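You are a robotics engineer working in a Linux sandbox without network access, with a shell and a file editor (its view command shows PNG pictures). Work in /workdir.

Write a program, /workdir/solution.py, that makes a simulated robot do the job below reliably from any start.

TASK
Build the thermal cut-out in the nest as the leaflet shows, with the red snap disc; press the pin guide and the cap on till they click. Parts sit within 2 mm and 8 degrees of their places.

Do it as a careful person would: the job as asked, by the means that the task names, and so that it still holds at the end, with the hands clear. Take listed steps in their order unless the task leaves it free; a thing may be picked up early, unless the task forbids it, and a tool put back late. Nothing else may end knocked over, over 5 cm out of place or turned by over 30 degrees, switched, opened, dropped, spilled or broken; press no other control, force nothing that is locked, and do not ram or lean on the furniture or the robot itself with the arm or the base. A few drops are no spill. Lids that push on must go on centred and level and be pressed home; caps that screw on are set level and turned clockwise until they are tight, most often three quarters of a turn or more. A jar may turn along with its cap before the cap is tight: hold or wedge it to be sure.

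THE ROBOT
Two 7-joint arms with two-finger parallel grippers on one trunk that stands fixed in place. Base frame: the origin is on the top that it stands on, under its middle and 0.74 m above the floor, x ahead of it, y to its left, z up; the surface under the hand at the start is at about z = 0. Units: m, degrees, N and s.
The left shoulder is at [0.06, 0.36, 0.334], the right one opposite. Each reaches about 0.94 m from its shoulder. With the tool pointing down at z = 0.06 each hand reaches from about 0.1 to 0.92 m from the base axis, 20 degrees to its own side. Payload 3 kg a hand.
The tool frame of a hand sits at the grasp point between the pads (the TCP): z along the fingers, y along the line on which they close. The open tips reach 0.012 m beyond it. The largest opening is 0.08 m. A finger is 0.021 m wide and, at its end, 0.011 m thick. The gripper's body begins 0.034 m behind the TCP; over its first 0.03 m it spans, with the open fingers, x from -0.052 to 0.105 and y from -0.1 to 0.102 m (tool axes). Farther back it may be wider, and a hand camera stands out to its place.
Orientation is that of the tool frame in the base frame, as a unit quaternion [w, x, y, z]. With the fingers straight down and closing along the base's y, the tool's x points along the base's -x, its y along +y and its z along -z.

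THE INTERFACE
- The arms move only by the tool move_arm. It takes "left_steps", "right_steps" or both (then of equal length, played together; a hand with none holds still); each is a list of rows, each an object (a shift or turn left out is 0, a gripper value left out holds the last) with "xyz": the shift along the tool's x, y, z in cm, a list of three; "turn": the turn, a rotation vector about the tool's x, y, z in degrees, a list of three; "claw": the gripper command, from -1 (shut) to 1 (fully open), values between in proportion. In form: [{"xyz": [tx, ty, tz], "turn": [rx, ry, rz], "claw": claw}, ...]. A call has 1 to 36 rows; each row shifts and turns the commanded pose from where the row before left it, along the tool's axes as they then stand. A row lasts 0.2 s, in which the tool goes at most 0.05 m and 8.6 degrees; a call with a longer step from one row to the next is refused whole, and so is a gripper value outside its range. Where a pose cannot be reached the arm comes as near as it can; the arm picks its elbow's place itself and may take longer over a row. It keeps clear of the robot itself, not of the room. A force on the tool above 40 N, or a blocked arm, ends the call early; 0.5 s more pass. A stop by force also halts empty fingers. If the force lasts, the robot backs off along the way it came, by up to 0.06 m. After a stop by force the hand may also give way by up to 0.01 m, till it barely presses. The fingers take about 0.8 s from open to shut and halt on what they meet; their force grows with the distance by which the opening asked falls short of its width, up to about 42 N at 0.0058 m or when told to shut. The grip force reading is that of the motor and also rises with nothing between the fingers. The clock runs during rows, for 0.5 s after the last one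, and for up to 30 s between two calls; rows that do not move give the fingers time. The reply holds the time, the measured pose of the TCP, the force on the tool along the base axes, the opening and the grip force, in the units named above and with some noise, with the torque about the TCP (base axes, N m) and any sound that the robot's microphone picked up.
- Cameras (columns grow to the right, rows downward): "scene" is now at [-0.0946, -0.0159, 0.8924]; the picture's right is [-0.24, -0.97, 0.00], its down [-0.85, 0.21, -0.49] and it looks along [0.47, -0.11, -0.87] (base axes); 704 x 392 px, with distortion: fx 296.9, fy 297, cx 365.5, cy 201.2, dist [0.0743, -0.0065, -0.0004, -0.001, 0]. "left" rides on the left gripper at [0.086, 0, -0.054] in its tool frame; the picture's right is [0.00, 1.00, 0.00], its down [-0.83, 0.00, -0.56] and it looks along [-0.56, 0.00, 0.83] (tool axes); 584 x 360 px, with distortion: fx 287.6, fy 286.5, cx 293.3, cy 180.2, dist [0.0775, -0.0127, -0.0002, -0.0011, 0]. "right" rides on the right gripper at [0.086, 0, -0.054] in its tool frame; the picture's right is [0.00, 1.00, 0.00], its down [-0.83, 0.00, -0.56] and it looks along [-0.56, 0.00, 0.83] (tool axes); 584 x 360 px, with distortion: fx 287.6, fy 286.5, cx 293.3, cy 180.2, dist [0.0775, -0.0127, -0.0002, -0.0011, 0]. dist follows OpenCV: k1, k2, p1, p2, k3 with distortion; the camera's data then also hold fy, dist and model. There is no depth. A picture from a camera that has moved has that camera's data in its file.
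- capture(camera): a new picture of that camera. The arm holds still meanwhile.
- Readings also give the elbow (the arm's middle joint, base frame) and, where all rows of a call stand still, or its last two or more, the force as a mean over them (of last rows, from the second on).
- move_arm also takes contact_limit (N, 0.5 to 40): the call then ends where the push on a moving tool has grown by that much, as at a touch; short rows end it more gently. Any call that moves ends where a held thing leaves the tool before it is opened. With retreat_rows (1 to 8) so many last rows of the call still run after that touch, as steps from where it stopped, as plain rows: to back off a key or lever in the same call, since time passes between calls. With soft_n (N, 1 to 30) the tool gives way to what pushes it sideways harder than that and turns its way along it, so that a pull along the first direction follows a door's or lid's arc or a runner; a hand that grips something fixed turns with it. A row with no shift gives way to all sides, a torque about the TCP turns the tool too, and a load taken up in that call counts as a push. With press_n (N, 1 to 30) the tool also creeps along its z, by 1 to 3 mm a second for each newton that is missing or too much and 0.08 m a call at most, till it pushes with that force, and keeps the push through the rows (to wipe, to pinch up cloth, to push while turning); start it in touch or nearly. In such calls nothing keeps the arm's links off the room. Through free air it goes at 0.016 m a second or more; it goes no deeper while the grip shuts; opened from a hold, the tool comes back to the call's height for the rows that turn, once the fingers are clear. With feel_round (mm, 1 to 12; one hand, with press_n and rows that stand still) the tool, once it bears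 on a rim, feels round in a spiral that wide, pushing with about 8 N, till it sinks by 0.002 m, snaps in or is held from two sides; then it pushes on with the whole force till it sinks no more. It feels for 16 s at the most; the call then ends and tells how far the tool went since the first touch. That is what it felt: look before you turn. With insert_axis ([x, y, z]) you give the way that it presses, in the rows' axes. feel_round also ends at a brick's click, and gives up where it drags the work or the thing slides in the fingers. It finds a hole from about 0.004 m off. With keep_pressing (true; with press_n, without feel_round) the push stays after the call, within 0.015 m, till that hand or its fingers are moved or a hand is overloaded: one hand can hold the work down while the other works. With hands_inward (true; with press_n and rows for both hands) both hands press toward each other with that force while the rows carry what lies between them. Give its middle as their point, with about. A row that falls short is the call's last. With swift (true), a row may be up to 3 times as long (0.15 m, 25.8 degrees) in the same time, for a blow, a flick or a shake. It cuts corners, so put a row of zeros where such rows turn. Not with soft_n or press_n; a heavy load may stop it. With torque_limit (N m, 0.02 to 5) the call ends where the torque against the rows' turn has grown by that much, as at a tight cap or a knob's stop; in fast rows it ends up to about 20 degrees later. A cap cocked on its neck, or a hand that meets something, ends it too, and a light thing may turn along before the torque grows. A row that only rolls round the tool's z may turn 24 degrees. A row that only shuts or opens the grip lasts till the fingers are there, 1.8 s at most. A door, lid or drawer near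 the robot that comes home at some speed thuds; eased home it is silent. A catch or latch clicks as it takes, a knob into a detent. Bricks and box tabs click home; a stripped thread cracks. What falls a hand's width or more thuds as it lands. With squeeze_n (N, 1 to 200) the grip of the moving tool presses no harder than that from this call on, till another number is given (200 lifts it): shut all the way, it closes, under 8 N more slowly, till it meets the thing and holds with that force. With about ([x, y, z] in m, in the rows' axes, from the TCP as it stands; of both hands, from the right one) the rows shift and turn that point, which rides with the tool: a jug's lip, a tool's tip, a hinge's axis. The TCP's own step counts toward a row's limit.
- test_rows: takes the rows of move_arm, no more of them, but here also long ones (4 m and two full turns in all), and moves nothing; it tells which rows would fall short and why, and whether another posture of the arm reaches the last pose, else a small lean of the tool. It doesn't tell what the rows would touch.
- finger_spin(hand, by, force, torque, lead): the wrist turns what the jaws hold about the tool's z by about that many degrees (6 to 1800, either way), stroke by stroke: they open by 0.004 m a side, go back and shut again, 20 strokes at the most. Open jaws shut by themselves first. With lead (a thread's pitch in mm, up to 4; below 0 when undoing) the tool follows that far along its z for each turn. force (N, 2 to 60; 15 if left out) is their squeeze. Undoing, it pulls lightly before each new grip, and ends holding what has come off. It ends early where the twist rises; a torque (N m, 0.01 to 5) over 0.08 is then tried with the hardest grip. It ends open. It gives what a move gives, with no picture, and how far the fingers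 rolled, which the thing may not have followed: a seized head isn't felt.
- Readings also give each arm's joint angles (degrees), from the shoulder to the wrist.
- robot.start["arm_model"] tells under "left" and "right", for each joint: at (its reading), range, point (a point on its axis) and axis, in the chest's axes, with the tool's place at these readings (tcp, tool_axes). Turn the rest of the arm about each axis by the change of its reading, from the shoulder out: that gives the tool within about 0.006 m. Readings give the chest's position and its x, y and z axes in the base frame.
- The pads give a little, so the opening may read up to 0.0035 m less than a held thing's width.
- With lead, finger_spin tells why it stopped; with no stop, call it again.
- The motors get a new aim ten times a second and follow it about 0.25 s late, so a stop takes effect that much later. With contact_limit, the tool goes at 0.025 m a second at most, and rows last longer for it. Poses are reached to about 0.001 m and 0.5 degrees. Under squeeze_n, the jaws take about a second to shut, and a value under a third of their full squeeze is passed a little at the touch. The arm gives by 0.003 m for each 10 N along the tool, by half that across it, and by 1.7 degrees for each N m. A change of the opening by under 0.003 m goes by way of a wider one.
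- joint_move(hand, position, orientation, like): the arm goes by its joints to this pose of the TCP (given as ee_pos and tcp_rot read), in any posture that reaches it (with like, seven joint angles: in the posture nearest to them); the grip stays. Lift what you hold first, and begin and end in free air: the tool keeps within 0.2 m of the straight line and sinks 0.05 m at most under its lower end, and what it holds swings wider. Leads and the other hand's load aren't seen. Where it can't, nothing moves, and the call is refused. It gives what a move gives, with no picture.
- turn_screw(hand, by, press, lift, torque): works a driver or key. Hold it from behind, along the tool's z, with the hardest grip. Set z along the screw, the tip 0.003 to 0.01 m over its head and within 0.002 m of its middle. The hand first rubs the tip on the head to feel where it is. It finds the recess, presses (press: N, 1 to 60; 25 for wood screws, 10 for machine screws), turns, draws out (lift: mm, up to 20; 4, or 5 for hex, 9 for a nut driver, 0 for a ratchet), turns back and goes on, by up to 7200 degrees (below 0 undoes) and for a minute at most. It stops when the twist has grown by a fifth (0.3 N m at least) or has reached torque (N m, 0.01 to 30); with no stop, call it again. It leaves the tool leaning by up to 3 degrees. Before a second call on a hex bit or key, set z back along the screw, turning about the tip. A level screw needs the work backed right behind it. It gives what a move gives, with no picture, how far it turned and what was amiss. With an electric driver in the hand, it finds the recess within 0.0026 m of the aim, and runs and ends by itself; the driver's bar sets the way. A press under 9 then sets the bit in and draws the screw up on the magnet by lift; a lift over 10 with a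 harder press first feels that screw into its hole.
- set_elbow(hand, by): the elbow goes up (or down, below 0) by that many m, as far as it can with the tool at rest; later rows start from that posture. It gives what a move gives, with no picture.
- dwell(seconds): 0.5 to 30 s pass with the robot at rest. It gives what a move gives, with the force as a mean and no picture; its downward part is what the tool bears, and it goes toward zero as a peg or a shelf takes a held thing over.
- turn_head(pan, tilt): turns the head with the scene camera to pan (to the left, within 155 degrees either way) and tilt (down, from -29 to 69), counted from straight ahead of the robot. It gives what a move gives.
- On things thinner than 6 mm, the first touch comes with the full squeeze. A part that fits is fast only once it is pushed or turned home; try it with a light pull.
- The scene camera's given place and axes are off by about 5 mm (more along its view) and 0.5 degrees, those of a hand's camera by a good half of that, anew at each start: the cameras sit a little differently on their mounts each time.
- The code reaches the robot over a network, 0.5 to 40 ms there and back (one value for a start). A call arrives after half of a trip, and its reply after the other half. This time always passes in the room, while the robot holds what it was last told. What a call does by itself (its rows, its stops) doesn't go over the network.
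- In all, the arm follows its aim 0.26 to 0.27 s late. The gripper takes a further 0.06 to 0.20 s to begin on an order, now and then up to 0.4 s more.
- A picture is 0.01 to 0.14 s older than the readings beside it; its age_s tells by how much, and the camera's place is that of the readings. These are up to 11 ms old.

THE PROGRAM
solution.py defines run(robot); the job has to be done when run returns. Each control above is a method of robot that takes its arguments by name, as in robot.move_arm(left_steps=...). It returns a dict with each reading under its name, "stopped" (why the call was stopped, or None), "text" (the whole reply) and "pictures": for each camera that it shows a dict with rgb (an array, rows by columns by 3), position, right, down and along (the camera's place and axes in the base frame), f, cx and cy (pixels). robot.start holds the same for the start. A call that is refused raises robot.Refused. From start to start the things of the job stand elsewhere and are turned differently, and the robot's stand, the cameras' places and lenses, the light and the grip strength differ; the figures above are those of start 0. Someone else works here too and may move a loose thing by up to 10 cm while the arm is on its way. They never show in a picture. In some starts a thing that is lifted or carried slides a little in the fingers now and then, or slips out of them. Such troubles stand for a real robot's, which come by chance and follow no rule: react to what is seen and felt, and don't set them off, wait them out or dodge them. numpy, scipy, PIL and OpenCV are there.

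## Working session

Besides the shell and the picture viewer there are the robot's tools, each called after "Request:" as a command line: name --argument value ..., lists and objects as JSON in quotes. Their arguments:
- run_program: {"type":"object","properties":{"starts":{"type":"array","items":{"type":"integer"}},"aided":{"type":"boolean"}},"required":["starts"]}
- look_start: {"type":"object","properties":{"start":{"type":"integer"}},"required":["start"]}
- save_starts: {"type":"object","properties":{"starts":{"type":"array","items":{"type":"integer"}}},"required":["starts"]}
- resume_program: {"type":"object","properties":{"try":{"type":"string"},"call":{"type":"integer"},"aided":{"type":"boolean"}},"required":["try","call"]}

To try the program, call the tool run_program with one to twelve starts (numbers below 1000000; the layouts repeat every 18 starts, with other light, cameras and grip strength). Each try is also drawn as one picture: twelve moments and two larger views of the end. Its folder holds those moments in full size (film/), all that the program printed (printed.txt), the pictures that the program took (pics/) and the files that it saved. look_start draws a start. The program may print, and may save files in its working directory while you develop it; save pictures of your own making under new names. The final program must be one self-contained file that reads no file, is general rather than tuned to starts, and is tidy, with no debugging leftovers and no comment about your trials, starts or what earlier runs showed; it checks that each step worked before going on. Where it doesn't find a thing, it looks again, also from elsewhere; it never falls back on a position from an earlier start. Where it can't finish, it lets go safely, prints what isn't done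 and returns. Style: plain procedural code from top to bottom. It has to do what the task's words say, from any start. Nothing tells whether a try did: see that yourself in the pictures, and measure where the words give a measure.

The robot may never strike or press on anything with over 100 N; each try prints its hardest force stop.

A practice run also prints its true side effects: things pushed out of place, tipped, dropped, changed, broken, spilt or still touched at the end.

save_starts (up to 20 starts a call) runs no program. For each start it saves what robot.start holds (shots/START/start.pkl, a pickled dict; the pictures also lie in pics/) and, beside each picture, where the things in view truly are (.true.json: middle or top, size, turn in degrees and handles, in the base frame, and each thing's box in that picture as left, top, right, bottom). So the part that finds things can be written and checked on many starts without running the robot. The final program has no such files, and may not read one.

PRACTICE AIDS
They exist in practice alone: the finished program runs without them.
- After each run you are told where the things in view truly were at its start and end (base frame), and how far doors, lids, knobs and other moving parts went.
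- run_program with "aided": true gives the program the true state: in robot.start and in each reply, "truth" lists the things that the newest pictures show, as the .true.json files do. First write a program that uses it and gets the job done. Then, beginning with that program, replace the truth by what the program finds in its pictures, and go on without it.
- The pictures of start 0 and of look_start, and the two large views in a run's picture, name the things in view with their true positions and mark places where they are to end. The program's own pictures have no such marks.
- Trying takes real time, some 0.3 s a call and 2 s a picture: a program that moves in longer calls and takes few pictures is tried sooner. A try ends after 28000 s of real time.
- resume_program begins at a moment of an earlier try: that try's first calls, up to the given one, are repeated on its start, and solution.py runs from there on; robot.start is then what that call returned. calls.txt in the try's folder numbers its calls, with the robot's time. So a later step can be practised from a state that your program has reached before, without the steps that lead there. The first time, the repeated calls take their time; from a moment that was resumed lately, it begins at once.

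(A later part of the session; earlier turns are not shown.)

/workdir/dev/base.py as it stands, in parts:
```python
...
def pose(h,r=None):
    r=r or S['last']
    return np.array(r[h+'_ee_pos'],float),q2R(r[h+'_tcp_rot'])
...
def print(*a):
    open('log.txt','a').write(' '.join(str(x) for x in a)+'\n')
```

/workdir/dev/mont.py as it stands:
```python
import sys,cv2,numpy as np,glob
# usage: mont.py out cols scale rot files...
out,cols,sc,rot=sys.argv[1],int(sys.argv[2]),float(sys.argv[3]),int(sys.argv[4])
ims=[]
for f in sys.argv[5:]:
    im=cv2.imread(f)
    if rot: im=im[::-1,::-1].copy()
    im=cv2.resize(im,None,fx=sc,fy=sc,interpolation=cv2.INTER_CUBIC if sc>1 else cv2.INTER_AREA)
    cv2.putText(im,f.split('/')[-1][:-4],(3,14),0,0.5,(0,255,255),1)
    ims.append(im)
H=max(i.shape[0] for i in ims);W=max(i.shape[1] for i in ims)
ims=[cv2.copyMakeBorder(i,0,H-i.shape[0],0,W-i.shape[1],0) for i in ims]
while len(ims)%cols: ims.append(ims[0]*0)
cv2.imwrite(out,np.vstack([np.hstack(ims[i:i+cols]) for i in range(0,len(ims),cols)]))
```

Request:
run_program --starts '[24,25,26,27,28,29,30,31,32,33,34,35]' --aided true

```text
start 24: the program ran to its end; ended at 19 s after 16 calls; force stops 0; side effects: none; picture: runs/007_start24/film.png
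truly, at the start (base frame, m): ceramic body middle [0.222, 0.144, 0.012], turned -29.0 degrees; terminal block middle [0.345, 0.041, 0.007], turned -150.0 degrees; terminal block middle [0.231, -0.199, 0.007], turned -44.0 degrees; contact bridge middle [0.287, -0.289, 0.007], turned -121.0 degrees; red snap disc middle [0.418, -0.148, 0.004], turned 4.0 degrees; pin guide middle [0.209, -0.072, 0.006], turned 165.0 degrees; sensing cap middle [0.191, -0.146, 0.006], turned -95.0 degrees; leaflet middle [0.564, 0.023, 0.133], turned -89.0 degrees; blue snap disc middle [0.42, -0.08, 0.004], turned 90.0 degrees
truly, at the end (base frame, m): ceramic body middle [0.222, 0.144, 0.012], turned -29.0 degrees; terminal block middle [0.345, 0.041, 0.007], turned -150.0 degrees; terminal block middle [0.231, -0.199, 0.007], turned -44.0 degrees; contact bridge middle [0.287, -0.289, 0.007], turned -121.0 degrees; red snap disc middle [0.418, -0.148, 0.004], turned 4.0 degrees; pin guide middle [0.209, -0.072, 0.006], turned 165.0 degrees; sensing cap middle [0.191, -0.146, 0.006], turned -95.0 degrees; dial thermometer middle [0.308, 0.42, 0.041], turned -90.0 degrees; cartridge heater middle [0.308, 0.482, 0.03], turned -90.0 degrees; cartridge heater middle [0.308, 0.358, 0.03], turned -90.0 degrees; brass spacer middle [0.38, 0.43, 0.006], turned -90.0 degrees; thumb nut middle [0.38, 0.36, 0.008], turned 90.0 degrees; sample switch middle [0.252, 0.442, 0.022], turned -90.0 degrees; sample switch middle [0.252, 0.398, 0.022], turned -90.0 degrees; ceramic stand-off middle [0.38, 0.495, 0.01], turned -90.0 degrees; sample switch middle [0.252, 0.486, 0.022], turned -90.0 degrees

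start 25: the program ran to its end; ended at 18 s after 16 calls; force stops 0; side effects: none; picture: runs/007_start25/film.png
truly, at the start (base frame, m): ceramic body middle [0.198, 0.177, 0.012], turned 178.0 degrees; terminal block middle [0.443, 0.142, 0.007], turned 159.0 degrees; contact bridge middle [0.407, 0.244, 0.007], turned 29.0 degrees; red snap disc middle [0.203, 0.052, 0.004], turned -28.0 degrees; pin guide middle [0.445, -0.07, 0.006], turned -57.0 degrees; sensing cap middle [0.365, -0.079, 0.006], turned 18.0 degrees; leaflet middle [0.634, -0.025, 0.133], turned -90.0 degrees; thumb nut middle [0.44, 0.46, 0.008], turned 90.0 degrees; blue snap disc middle [0.42, 0.02, 0.004], turned 90.0 degrees; thumb nut middle [0.38, 0.46, 0.008], turned 90.0 degrees; cartridge heater middle [0.308, 0.458, 0.03], turned -90.0 degrees; brass spacer middle [0.44, 0.53, 0.006], turned -90.0 degrees
truly, at the end (base frame, m): ceramic body middle [0.198, 0.177, 0.012], turned 178.0 degrees; terminal block middle [0.465, -0.154, 0.007], turned -118.0 degrees; contact bridge middle [0.407, 0.244, 0.007], turned 29.0 degrees; red snap disc middle [0.203, 0.052, 0.004], turned -28.0 degrees; pin guide middle [0.445, -0.07, 0.006], turned -57.0 degrees; sensing cap middle [0.365, -0.079, 0.006], turned 18.0 degrees; dial thermometer middle [0.308, 0.52, 0.041], turned -90.0 degrees; cartridge heater middle [0.308, 0.458, 0.03], turned -90.0 degrees; thumb nut middle [0.38, 0.46, 0.008], turned 90.0 degrees; sample switch middle [0.252, 0.454, 0.022], turned -90.0 degrees; thumb nut middle [0.44, 0.46, 0.008], turned 90.0 degrees; sample switch middle [0.252, 0.498, 0.022], turned -90.0 degrees; cartridge heater middle [0.308, 0.582, 0.03], turned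 -90.0 degrees; brass spacer middle [0.38, 0.53, 0.006], turned -90.0 degrees; sample switch middle [0.252, 0.542, 0.022], turned -90.0 degrees; brass spacer middle [0.44, 0.53, 0.006], turned -90.0 degrees

start 26: the program ran to its end; ended at 18 s after 16 calls; force stops 0; side effects: none; picture: runs/007_start26/film.png
truly, at the start (base frame, m): ceramic body middle [0.067, 0.121, 0.012], turned -4.0 degrees; terminal block middle [0.069, -0.244, 0.007], turned -82.0 degrees; terminal block middle [0.318, -0.263, 0.007], turned 98.0 degrees; contact bridge middle [0.269, -0.083, 0.007], turned -173.0 degrees; red snap disc middle [0.346, 0.045, 0.004], turned 153.0 degrees; pin guide middle [0.096, -0.099, 0.006], turned 28.0 degrees; sensing cap middle [0.176, 0.121, 0.006], turned 13.0 degrees; leaflet middle [0.502, 0.009, 0.133], turned -88.0 degrees; thumb nut middle [0.34, 0.41, 0.008], turned 90.0 degrees; brass spacer middle [0.34, 0.48, 0.006], turned -90.0 degrees; thumb nut middle [0.28, 0.41, 0.008], turned 90.0 degrees; ceramic stand-off middle [0.34, 0.545, 0.01], turned -90.0 degrees
truly, at the end (base frame, m): ceramic body middle [0.067, 0.121, 0.012], turned -4.0 degrees; terminal block middle [0.069, -0.244, 0.007], turned -82.0 degrees; terminal block middle [0.318, -0.263, 0.007], turned 98.0 degrees; contact bridge middle [0.269, -0.083, 0.007], turned -173.0 degrees; red snap disc middle [0.346, 0.045, 0.004], turned 153.0 degrees; pin guide middle [0.096, -0.099, 0.006], turned 28.0 degrees; sensing cap middle [0.176, 0.121, 0.006], turned 13.0 degrees; dial thermometer middle [0.208, 0.47, 0.041], turned -90.0 degrees; thumb nut middle [0.34, 0.41, 0.008], turned 90.0 degrees; brass spacer middle [0.34, 0.48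, 0.006], turned -90.0 degrees; thumb nut middle [0.28, 0.41, 0.008], turned 90.0 degrees; cartridge heater middle [0.208, 0.408, 0.03], turned -90.0 degrees; brass spacer middle [0.28, 0.48, 0.006], turned -90.0 degrees; ceramic stand-off middle [0.34, 0.545, 0.01], turned -90.0 degrees; ceramic stand-off middle [0.28, 0.545, 0.01], turned -90.0 degrees; sample switch middle [0.152, 0.404, 0.022], turned -90.0 degrees

start 27: the program ran to its end; ended at 17 s after 16 calls; force stops 0; side effects: none; picture: runs/007_start27/film.png
truly, at the start (base frame, m): ceramic body middle [0.347, 0.204, 0.012], turned 96.0 degrees; terminal block middle [0.319, 0.088, 0.007], turned -97.0 degrees; terminal block middle [0.245, 0.008, 0.007], turned -139.0 degrees; contact bridge middle [0.372, -0.002, 0.007], turned 12.0 degrees; red snap disc middle [0.206, -0.087, 0.004], turned -11.0 degrees; pin guide middle [0.472, 0.009, 0.006], turned 147.0 degrees; sensing cap middle [0.281, -0.184, 0.006], turned 60.0 degrees; leaflet middle [0.622, -0.062, 0.133], turned -91.0 degrees; thumb nut middle [0.44, 0.36, 0.008], turned 90.0 degrees; thumb nut middle [0.38, 0.36, 0.008], turned 90.0 degrees; brass spacer middle [0.44, 0.43, 0.006], turned -90.0 degrees; cartridge heater middle [0.308, 0.358, 0.03], turned -90.0 degrees; blue snap disc middle [0.42, -0.08, 0.004], turned 90.0 degrees; dial thermometer middle [0.308, 0.42, 0.041], turned -90.0 degrees; brass spacer middle [0.38, 0.43, 0.006], turned -90.0 degrees; ceramic stand-off middle [0.44, 0.495, 0.01], turned -90.0 degrees
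truly, at the end (base frame, m): ceramic body middle [0.347, 0.204, 0.012], turned 96.0 degrees; terminal block middle [0.319, 0.088, 0.007], turned -97.0 degrees; terminal block middle [0.245, 0.008, 0.007], turned -139.0 degrees; contact bridge middle [0.372, -0.002, 0.007], turned 12.0 degrees; red snap disc middle [0.206, -0.087, 0.004], turned -11.0 degrees; pin guide middle [0.472, 0.009, 0.006], turned 147.0 degrees; sensing cap middle [0.281, -0.184, 0.006], turned 60.0 degrees; dial thermometer middle [0.308, 0.42, 0.041], turned -90.0 degrees; cartridge heater middle [0.308, 0.358, 0.03], turned -90.0 degrees; cartridge heater middle [0.308, 0.482, 0.03], turned -90.0 degrees; brass spacer middle [0.38, 0.43, 0.006], turned -90.0 degrees; thumb nut middle [0.38, 0.36, 0.008], turned 90.0 degrees; sample switch middle [0.252, 0.398, 0.022], turned -90.0 degrees; sample switch middle [0.252, 0.442, 0.022], turned -90.0 degrees; ceramic stand-off middle [0.38, 0.495, 0.01], turned -90.0 degrees; sample switch middle [0.252, 0.354, 0.022], turned -90.0 degrees

start 28: the program ran to its end; ended at 17 s after 16 calls; force stops 0; side effects: none; picture: runs/007_start28/film.png
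truly, at the start (base frame, m): ceramic body middle [0.302, 0.176, 0.012], turned -90.0 degrees; terminal block middle [0.327, -0.091, 0.007], turned 77.0 degrees; terminal block middle [0.155, -0.127, 0.007], turned 5.0 degrees; contact bridge middle [0.212, -0.317, 0.007], turned 174.0 degrees; red snap disc middle [0.18, -0.016, 0.004], turned -112.0 degrees; pin guide middle [0.186, -0.189, 0.006], turned 3.0 degrees; sensing cap middle [0.333, -0.19, 0.006], turned 105.0 degrees; leaflet middle [0.533, -0.168, 0.133], turned -89.0 degrees; blue snap disc middle [0.37, -0.13, 0.004], turned 90.0 degrees; thumb nut middle [0.39, 0.31, 0.008], turned 90.0 degrees; thumb nut middle [0.33, 0.31, 0.008], turned 90.0 degrees; cartridge heater middle [0.258, 0.308, 0.03], turned -90.0 degrees; brass spacer middle [0.39, 0.38, 0.006], turned -90.0 degrees; dial thermometer middle [0.258, 0.37, 0.041], turned -90.0 degrees; brass spacer middle [0.33, 0.38, 0.006], turned -90.0 degrees
truly, at the end (base frame, m): ceramic body middle [0.302, 0.176, 0.012], turned -90.0 degrees; terminal block middle [0.327, -0.091, 0.007], turned 77.0 degrees; terminal block middle [0.155, -0.127, 0.007], turned 5.0 degrees; contact bridge middle [0.212, -0.317, 0.007], turned 174.0 degrees; red snap disc middle [0.18, -0.016, 0.004], turned -112.0 degrees; pin guide middle [0.186, -0.189, 0.006], turned 3.0 degrees; sensing cap middle [0.333, -0.19, 0.006], turned 105.0 degrees; dial thermometer middle [0.258, 0.37, 0.041], turned -90.0 degrees; cartridge heater middle [0.258, 0.432, 0.03], turned -90.0 degrees; ceramic stand-off middle [0.33, 0.445, 0.01], turned -90.0 degrees; ceramic stand-off middle [0.39, 0.445, 0.01], turned -90.0 degrees; brass spacer middle [0.33, 0.38, 0.006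], turned -90.0 degrees; brass spacer middle [0.39, 0.38, 0.006], turned -90.0 degrees; cartridge heater middle [0.258, 0.308, 0.03], turned -90.0 degrees; thumb nut middle [0.33, 0.31, 0.008], turned 90.0 degrees; thumb nut middle [0.39, 0.31, 0.008], turned 90.0 degrees

start 29: the program ran to its end; ended at 18 s after 16 calls; force stops 0; side effects: none; picture: runs/007_start29/film.png
truly, at the start (base frame, m): ceramic body middle [0.253, 0.257, 0.012], turned -92.0 degrees; terminal block middle [0.23, -0.097, 0.007], turned -17.0 degrees; terminal block middle [0.311, -0.028, 0.007], turned 61.0 degrees; contact bridge middle [0.352, 0.378, 0.007], turned -76.0 degrees; red snap disc middle [0.194, -0.031, 0.004], turned -12.0 degrees; pin guide middle [0.332, 0.192, 0.006], turned -51.0 degrees; sensing cap middle [0.243, -0.189, 0.006], turned 78.0 degrees; leaflet middle [0.584, 0.118, 0.133], turned -90.0 degrees; thumb nut middle [0.39, 0.51, 0.008], turned 90.0 degrees; thumb nut middle [0.33, 0.51, 0.008], turned 90.0 degrees; brass spacer middle [0.39, 0.58, 0.006], turned -90.0 degrees; blue snap disc middle [0.37, 0.07, 0.004], turned 90.0 degrees; cartridge heater middle [0.258, 0.508, 0.03], turned -90.0 degrees; brass spacer middle [0.33, 0.58, 0.006], turned -90.0 degrees; dial thermometer middle [0.258, 0.57, 0.041], turned -90.0 degrees; ceramic stand-off middle [0.39, 0.645, 0.01], turned -90.0 degrees
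truly, at the end (base frame, m): ceramic body middle [0.253, 0.257, 0.012], turned -92.0 degrees; terminal block middle [0.23, -0.097, 0.007], turned -17.0 degrees; terminal block middle [0.311, -0.028, 0.007], turned 61.0 degrees; contact bridge middle [0.352, 0.378, 0.007], turned -76.0 degrees; red snap disc middle [0.194, -0.031, 0.004], turned -12.0 degrees; pin guide middle [0.332, 0.192, 0.006], turned -51.0 degrees; sensing cap middle [0.243, -0.189, 0.006], turned 78.0 degrees; dial thermometer middle [0.258, 0.57, 0.041], turned -90.0 degrees; cartridge heater middle [0.258, 0.508, 0.03], turned -90.0 degrees; thumb nut middle [0.39, 0.51, 0.008], turned 90.0 degrees; thumb nut middle [0.33, 0.51, 0.008], turned 90.0 degrees; sample switch middle [0.202, 0.504, 0.022], turned -90.0 degrees; brass spacer middle [0.39, 0.58, 0.006], turned -90.0 degrees; brass spacer middle [0.33, 0.58, 0.006], turned -90.0 degrees; cartridge heater middle [0.258, 0.632, 0.03], turned -90.0 degrees; ceramic stand-off middle [0.39, 0.645, 0.01], turned -90.0 degrees

start 30: the program ran to its end; ended at 17 s after 16 calls; force stops 0; side effects: none; picture: runs/007_start30/film.png
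truly, at the start (base frame, m): ceramic body middle [0.256, 0.208, 0.012], turned 7.0 degrees; terminal block middle [0.363, -0.066, 0.007], turned -169.0 degrees; terminal block middle [0.372, -0.232, 0.007], turned -167.0 degrees; contact bridge middle [0.25, -0.159, 0.007], turned 172.0 degrees; red snap disc middle [0.185, 0.015, 0.004], turned -177.0 degrees; pin guide middle [0.377, 0.103, 0.006], turned 100.0 degrees; sensing cap middle [0.509, -0.203, 0.006], turned 32.0 degrees; leaflet middle [0.607, 0.063, 0.133], turned -91.0 degrees; blue snap disc middle [0.42, -0.08, 0.004], turned 90.0 degrees; thumb nut middle [0.44, 0.36, 0.008], turned 90.0 degrees
truly, at the end (base frame, m): ceramic body middle [0.256, 0.208, 0.012], turned 7.0 degrees; terminal block middle [0.363, -0.066, 0.007], turned -169.0 degrees; terminal block middle [0.372, -0.232, 0.007], turned -167.0 degrees; contact bridge middle [0.25, -0.159, 0.007], turned 172.0 degrees; red snap disc middle [0.185, 0.015, 0.004], turned -177.0 degrees; pin guide middle [0.377, 0.103, 0.006], turned 100.0 degrees; sensing cap middle [0.509, -0.203, 0.006], turned 32.0 degrees; dial thermometer middle [0.308, 0.42, 0.041], turned -90.0 degrees; cartridge heater middle [0.308, 0.482, 0.03], turned -90.0 degrees; cartridge heater middle [0.308, 0.358, 0.03], turned -90.0 degrees; brass spacer middle [0.38, 0.43, 0.006], turned -90.0 degrees; thumb nut middle [0.38, 0.36, 0.008], turned 90.0 degrees; sample switch middle [0.252, 0.442, 0.022], turned -90.0 degrees; sample switch middle [0.252, 0.398, 0.022], turned -90.0 degrees; ceramic stand-off middle [0.38, 0.495, 0.01], turned -90.0 degrees; sample switch middle [0.252, 0.486, 0.022], turned -90.0 degrees

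start 31: the program ran to its end; ended at 17 s after 16 calls; force stops 0; side effects: none; picture: runs/007_start31/film.png
truly, at the start (base frame, m): ceramic body middle [0.116, 0.17, 0.012], turned 133.0 degrees; terminal block middle [0.378, -0.085, 0.007], turned -126.0 degrees; terminal block middle [0.341, -0.313, 0.007], turned -88.0 degrees; contact bridge middle [0.431, -0.15, 0.007], turned 54.0 degrees; red snap disc middle [0.175, -0.123, 0.004], turned 86.0 degrees; pin guide middle [0.435, 0.077, 0.006], turned 75.0 degrees; sensing cap middle [0.419, -0.004, 0.006], turned -96.0 degrees; leaflet middle [0.625, 0.055, 0.133], turned -88.0 degrees; blue snap disc middle [0.42, -0.08, 0.004], turned 90.0 degrees
truly, at the end (base frame, m): ceramic body middle [0.116, 0.17, 0.012], turned 133.0 degrees; terminal block middle [0.378, -0.085, 0.007], turned -126.0 degrees; terminal block middle [0.341, -0.313, 0.007], turned -88.0 degrees; contact bridge middle [0.431, -0.15, 0.007], turned 54.0 degrees; red snap disc middle [0.175, -0.123, 0.004], turned 86.0 degrees; pin guide middle [0.435, 0.077, 0.006], turned 75.0 degrees; sensing cap middle [0.419, -0.004, 0.006], turned -96.0 degrees; dial thermometer middle [0.308, 0.42, 0.041], turned -90.0 degrees; cartridge heater middle [0.308, 0.482, 0.03], turned -90.0 degrees; cartridge heater middle [0.308, 0.358, 0.03], turned -90.0 degrees; brass spacer middle [0.38, 0.43, 0.006], turned -90.0 degrees; sample switch middle [0.252, 0.442, 0.022], turned -90.0 degrees; thumb nut middle [0.38, 0.36, 0.008], turned 90.0 degrees; sample switch middle [0.252, 0.398, 0.022], turned -90.0 degrees; ceramic stand-off middle [0.38, 0.495, 0.01], turned -90.0 degrees; sample switch middle [0.252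, 0.486, 0.022], turned -90.0 degrees

start 32: the program ran to its end; ended at 17 s after 16 calls; force stops 0; side effects: none; picture: runs/007_start32/film.png
truly, at the start (base frame, m): ceramic body middle [0.311, 0.241, 0.012], turned 0.0 degrees; terminal block middle [0.19, -0.021, 0.007], turned 121.0 degrees; terminal block middle [0.13, -0.052, 0.007], turned -15.0 degrees; red snap disc middle [0.43, -0.038, 0.004], turned 82.0 degrees; pin guide middle [0.122, 0.061, 0.006], turned -151.0 degrees; sensing cap middle [0.205, -0.131, 0.006], turned -173.0 degrees; leaflet middle [0.583, 0.122, 0.133], turned -90.0 degrees; thumb nut middle [0.39, 0.46, 0.008], turned 90.0 degrees; thumb nut middle [0.33, 0.46, 0.008], turned 90.0 degrees; cartridge heater middle [0.258, 0.458, 0.03], turned -90.0 degrees; brass spacer middle [0.39, 0.53, 0.006], turned -90.0 degrees; dial thermometer middle [0.258, 0.52, 0.041], turned -90.0 degrees; brass spacer middle [0.33, 0.53, 0.006], turned -90.0 degrees; blue snap disc middle [0.37, 0.02, 0.004], turned 90.0 degrees; ceramic stand-off middle [0.39, 0.595, 0.01], turned -90.0 degrees; ceramic stand-off middle [0.33, 0.595, 0.01], turned -90.0 degrees
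truly, at the end (base frame, m): ceramic body middle [0.311, 0.241, 0.012], turned 0.0 degrees; terminal block middle [0.19, -0.021, 0.007], turned 121.0 degrees; terminal block middle [0.13, -0.052, 0.007], turned -15.0 degrees; contact bridge middle [0.339, -0.047, 0.007], turned 7.0 degrees; red snap disc middle [0.43, -0.038, 0.004], turned 82.0 degrees; pin guide middle [0.122, 0.061, 0.006], turned -151.0 degrees; sensing cap middle [0.205, -0.131, 0.006], turned -173.0 degrees; dial thermometer middle [0.258, 0.52, 0.041], turned -90.0 degrees; cartridge heater middle [0.258, 0.458, 0.03], turned -90.0 degrees; thumb nut middle [0.33, 0.46, 0.008], turned 90.0 degrees; thumb nut middle [0.39, 0.46, 0.008], turned 90.0 degrees; brass spacer middle [0.33, 0.53, 0.006], turned -90.0 degrees; brass spacer middle [0.39, 0.53, 0.006], turned -90.0 degrees; sample switch middle [0.202, 0.454, 0.022], turned -90.0 degrees; cartridge heater middle [0.258, 0.582, 0.03], turned -90.0 degrees; sample switch middle [0.202, 0.498, 0.022], turned -90.0 degrees

start 33: the program ran to its end; ended at 18 s after 16 calls; force stops 0; side effects: none; picture: runs/007_start33/film.png
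truly, at the start (base frame, m): ceramic body middle [0.282, 0.283, 0.012], turned -37.0 degrees; terminal block middle [0.279, -0.012, 0.007], turned 152.0 degrees; terminal block middle [0.217, -0.05, 0.007], turned -36.0 degrees; contact bridge middle [0.47, -0.025, 0.007], turned -6.0 degrees; red snap disc middle [0.195, 0.099, 0.004], turned -111.0 degrees; pin guide middle [0.479, 0.082, 0.006], turned -179.0 degrees; sensing cap middle [0.415, -0.172, 0.006], turned -42.0 degrees; leaflet middle [0.626, 0.049, 0.133], turned -92.0 degrees; thumb nut middle [0.44, 0.51, 0.008], turned 90.0 degrees; thumb nut middle [0.38, 0.51, 0.008], turned 90.0 degrees; cartridge heater middle [0.308, 0.508, 0.03], turned -90.0 degrees; dial thermometer middle [0.308, 0.57, 0.041], turned -90.0 degrees; brass spacer middle [0.44, 0.58, 0.006], turned -90.0 degrees; blue snap disc middle [0.42, 0.07, 0.004], turned 90.0 degrees; brass spacer middle [0.38, 0.58, 0.006], turned -90.0 degrees; sample switch middle [0.252, 0.504, 0.022], turned -90.0 degrees
truly, at the end (base frame, m): ceramic body middle [0.282, 0.283, 0.012], turned -37.0 degrees; terminal block middle [0.279, -0.012, 0.007], turned 152.0 degrees; terminal block middle [0.217, -0.05, 0.007], turned -36.0 degrees; contact bridge middle [0.47, -0.025, 0.007], turned -6.0 degrees; red snap disc middle [0.195, 0.099, 0.004], turned -111.0 degrees; pin guide middle [0.479, 0.082, 0.006], turned -179.0 degrees; sensing cap middle [0.415, -0.172, 0.006], turned -42.0 degrees; dial thermometer middle [0.308, 0.57, 0.041], turned -90.0 degrees; cartridge heater middle [0.308, 0.508, 0.03], turned -90.0 degrees; thumb nut middle [0.38, 0.51, 0.008], turned 90.0 degrees; sample switch middle [0.252, 0.504, 0.022],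 turned -90.0 degrees; thumb nut middle [0.44, 0.51, 0.008], turned 90.0 degrees; sample switch middle [0.252, 0.548, 0.022], turned -90.0 degrees; brass spacer middle [0.38, 0.58, 0.006], turned -90.0 degrees; sample switch middle [0.252, 0.592, 0.022], turned -90.0 degrees; cartridge heater middle [0.308, 0.632, 0.03], turned -90.0 degrees

start 34: the program ran to its end; ended at 18 s after 16 calls; force stops 0; side effects: none; picture: runs/007_start34/film.png
truly, at the start (base frame, m): ceramic body middle [0.361, 0.033, 0.012], turned -138.0 degrees; terminal block middle [0.089, 0.108, 0.007], turned 57.0 degrees; terminal block middle [0.312, -0.081, 0.007], turned 38.0 degrees; contact bridge middle [0.196, 0.306, 0.007], turned 142.0 degrees; red snap disc middle [0.335, 0.239, 0.004], turned 180.0 degrees; pin guide middle [0.16, 0.152, 0.006], turned 94.0 degrees; sensing cap middle [0.193, -0.024, 0.006], turned 95.0 degrees; leaflet middle [0.541, 0.157, 0.133], turned -94.0 degrees; thumb nut middle [0.39, 0.56, 0.008], turned 90.0 degrees; thumb nut middle [0.33, 0.56, 0.008], turned 90.0 degrees; cartridge heater middle [0.258, 0.558, 0.03], turned -90.0 degrees; blue snap disc middle [0.37, 0.12, 0.004], turned 90.0 degrees; brass spacer middle [0.39, 0.63, 0.006], turned -90.0 degrees; dial thermometer middle [0.258, 0.62, 0.041], turned -90.0 degrees; brass spacer middle [0.33, 0.63, 0.006], turned -90.0 degrees; ceramic stand-off middle [0.39, 0.695, 0.01], turned -90.0 degrees
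truly, at the end (base frame, m): ceramic body middle [0.361, 0.033, 0.012], turned -138.0 degrees; terminal block middle [0.089, 0.108, 0.007], turned 57.0 degrees; terminal block middle [0.312, -0.081, 0.007], turned 38.0 degrees; contact bridge middle [0.196, 0.306, 0.007], turned 142.0 degrees; red snap disc middle [0.335, 0.239, 0.004], turned 180.0 degrees; pin guide middle [0.16, 0.152, 0.006], turned 94.0 degrees; sensing cap middle [0.193, -0.024, 0.006], turned 95.0 degrees; cartridge heater middle [0.258, 0.558, 0.03], turned -90.0 degrees; dial thermometer middle [0.258, 0.62, 0.041], turned -90.0 degrees; thumb nut middle [0.33, 0.56, 0.008], turned 90.0 degrees; thumb nut middle [0.39, 0.56, 0.008], turned 90.0 degrees; brass spacer middle [0.33, 0.63, 0.006], turned -90.0 degrees; brass spacer middle [0.39, 0.63, 0.006], turned -90.0 degrees; leaflet middle [0.541, 0.157, 0.133], turned -94.0 degrees; cartridge heater middle [0.258, 0.682, 0.03], turned -90.0 degrees; ceramic stand-off middle [0.33, 0.695, 0.01], turned -90.0 degrees

start 35: the program ran to its end; ended at 17 s after 16 calls; force stops 0; side effects: none; picture: runs/007_start35/film.png
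truly, at the start (base frame, m): ceramic body middle [0.422, 0.126, 0.012], turned -84.0 degrees; terminal block middle [0.162, -0.121, 0.007], turned 52.0 degrees; terminal block middle [0.217, 0.121, 0.007], turned -15.0 degrees; contact bridge middle [0.192, 0.179, 0.007], turned 5.0 degrees; red snap disc middle [0.19, -0.012, 0.004], turned -174.0 degrees; pin guide middle [0.286, -0.067, 0.006], turned -36.0 degrees; sensing cap middle [0.439, -0.141, 0.006], turned -135.0 degrees; leaflet middle [0.59, 0.143, 0.133], turned -98.0 degrees; blue snap disc middle [0.42, 0.02, 0.004], turned 90.0 degrees; thumb nut middle [0.44, 0.46, 0.008], turned 90.0 degrees; thumb nut middle [0.38, 0.46, 0.008], turned 90.0 degrees; brass spacer middle [0.44, 0.53, 0.006], turned -90.0 degrees; cartridge heater middle [0.308, 0.458, 0.03], turned -90.0 degrees; dial thermometer middle [0.308, 0.52, 0.041], turned -90.0 degrees; brass spacer middle [0.38, 0.53, 0.006], turned -90.0 degrees; ceramic stand-off middle [0.44, 0.595, 0.01], turned -90.0 degrees
truly, at the end (base frame, m): ceramic body middle [0.422, 0.126, 0.012], turned -84.0 degrees; terminal block middle [0.162, -0.121, 0.007], turned 52.0 degrees; terminal block middle [0.217, 0.121, 0.007], turned -15.0 degrees; contact bridge middle [0.192, 0.179, 0.007], turned 5.0 degrees; red snap disc middle [0.19, -0.012, 0.004], turned -174.0 degrees; pin guide middle [0.286, -0.067, 0.006], turned -36.0 degrees; sensing cap middle [0.439, -0.141, 0.006], turned -135.0 degrees; dial thermometer middle [0.308, 0.52, 0.041], turned -90.0 degrees; cartridge heater middle [0.308, 0.458, 0.03], turned -90.0 degrees; thumb nut middle [0.38, 0.46, 0.008], turned 90.0 degrees; sample switch middle [0.252, 0.454, 0.022],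 turned -90.0 degrees; thumb nut middle [0.44, 0.46, 0.008], turned 90.0 degrees; sample switch middle [0.252, 0.498, 0.022], turned -90.0 degrees; brass spacer middle [0.38, 0.53, 0.006], turned -90.0 degrees; cartridge heater middle [0.308, 0.582, 0.03], turned -90.0 degrees; sample switch middle [0.252, 0.542, 0.022], turned -90.0 degrees
```

```bash
cd /workdir
python3 - <<'E'
import pickle,glob,cv2,numpy as np
ims=[]
for s in (22,26,33):
    for n in ('left0','left1','right0','right1'):
        p=pickle.load(open(glob.glob(f'runs/00[67]_start{s}/sv_{n}.pkl')[0],'rb'))
        ims.append(cv2.resize(p['rgb'][::-1,::-1,::-1],None,fx=.75,fy=.75,interpolation=cv2.INTER_AREA))
cv2.imwrite('m1.png',np.vstack([np.hstack(ims[i:i+4]) for i in range(0,12,4)]))
print(type(p['truth']),len(p['truth']),p['truth'][0])
E
```

```text
<class 'list'> 16 {'name': 'ceramic body', 'centre': [0.282, 0.283, 0.012], 'size': [0.068, 0.04, 0.023], 'yaw': -37.0, 'tilt': 0, 'foot_top_z': [0.0, 0.023]}
```

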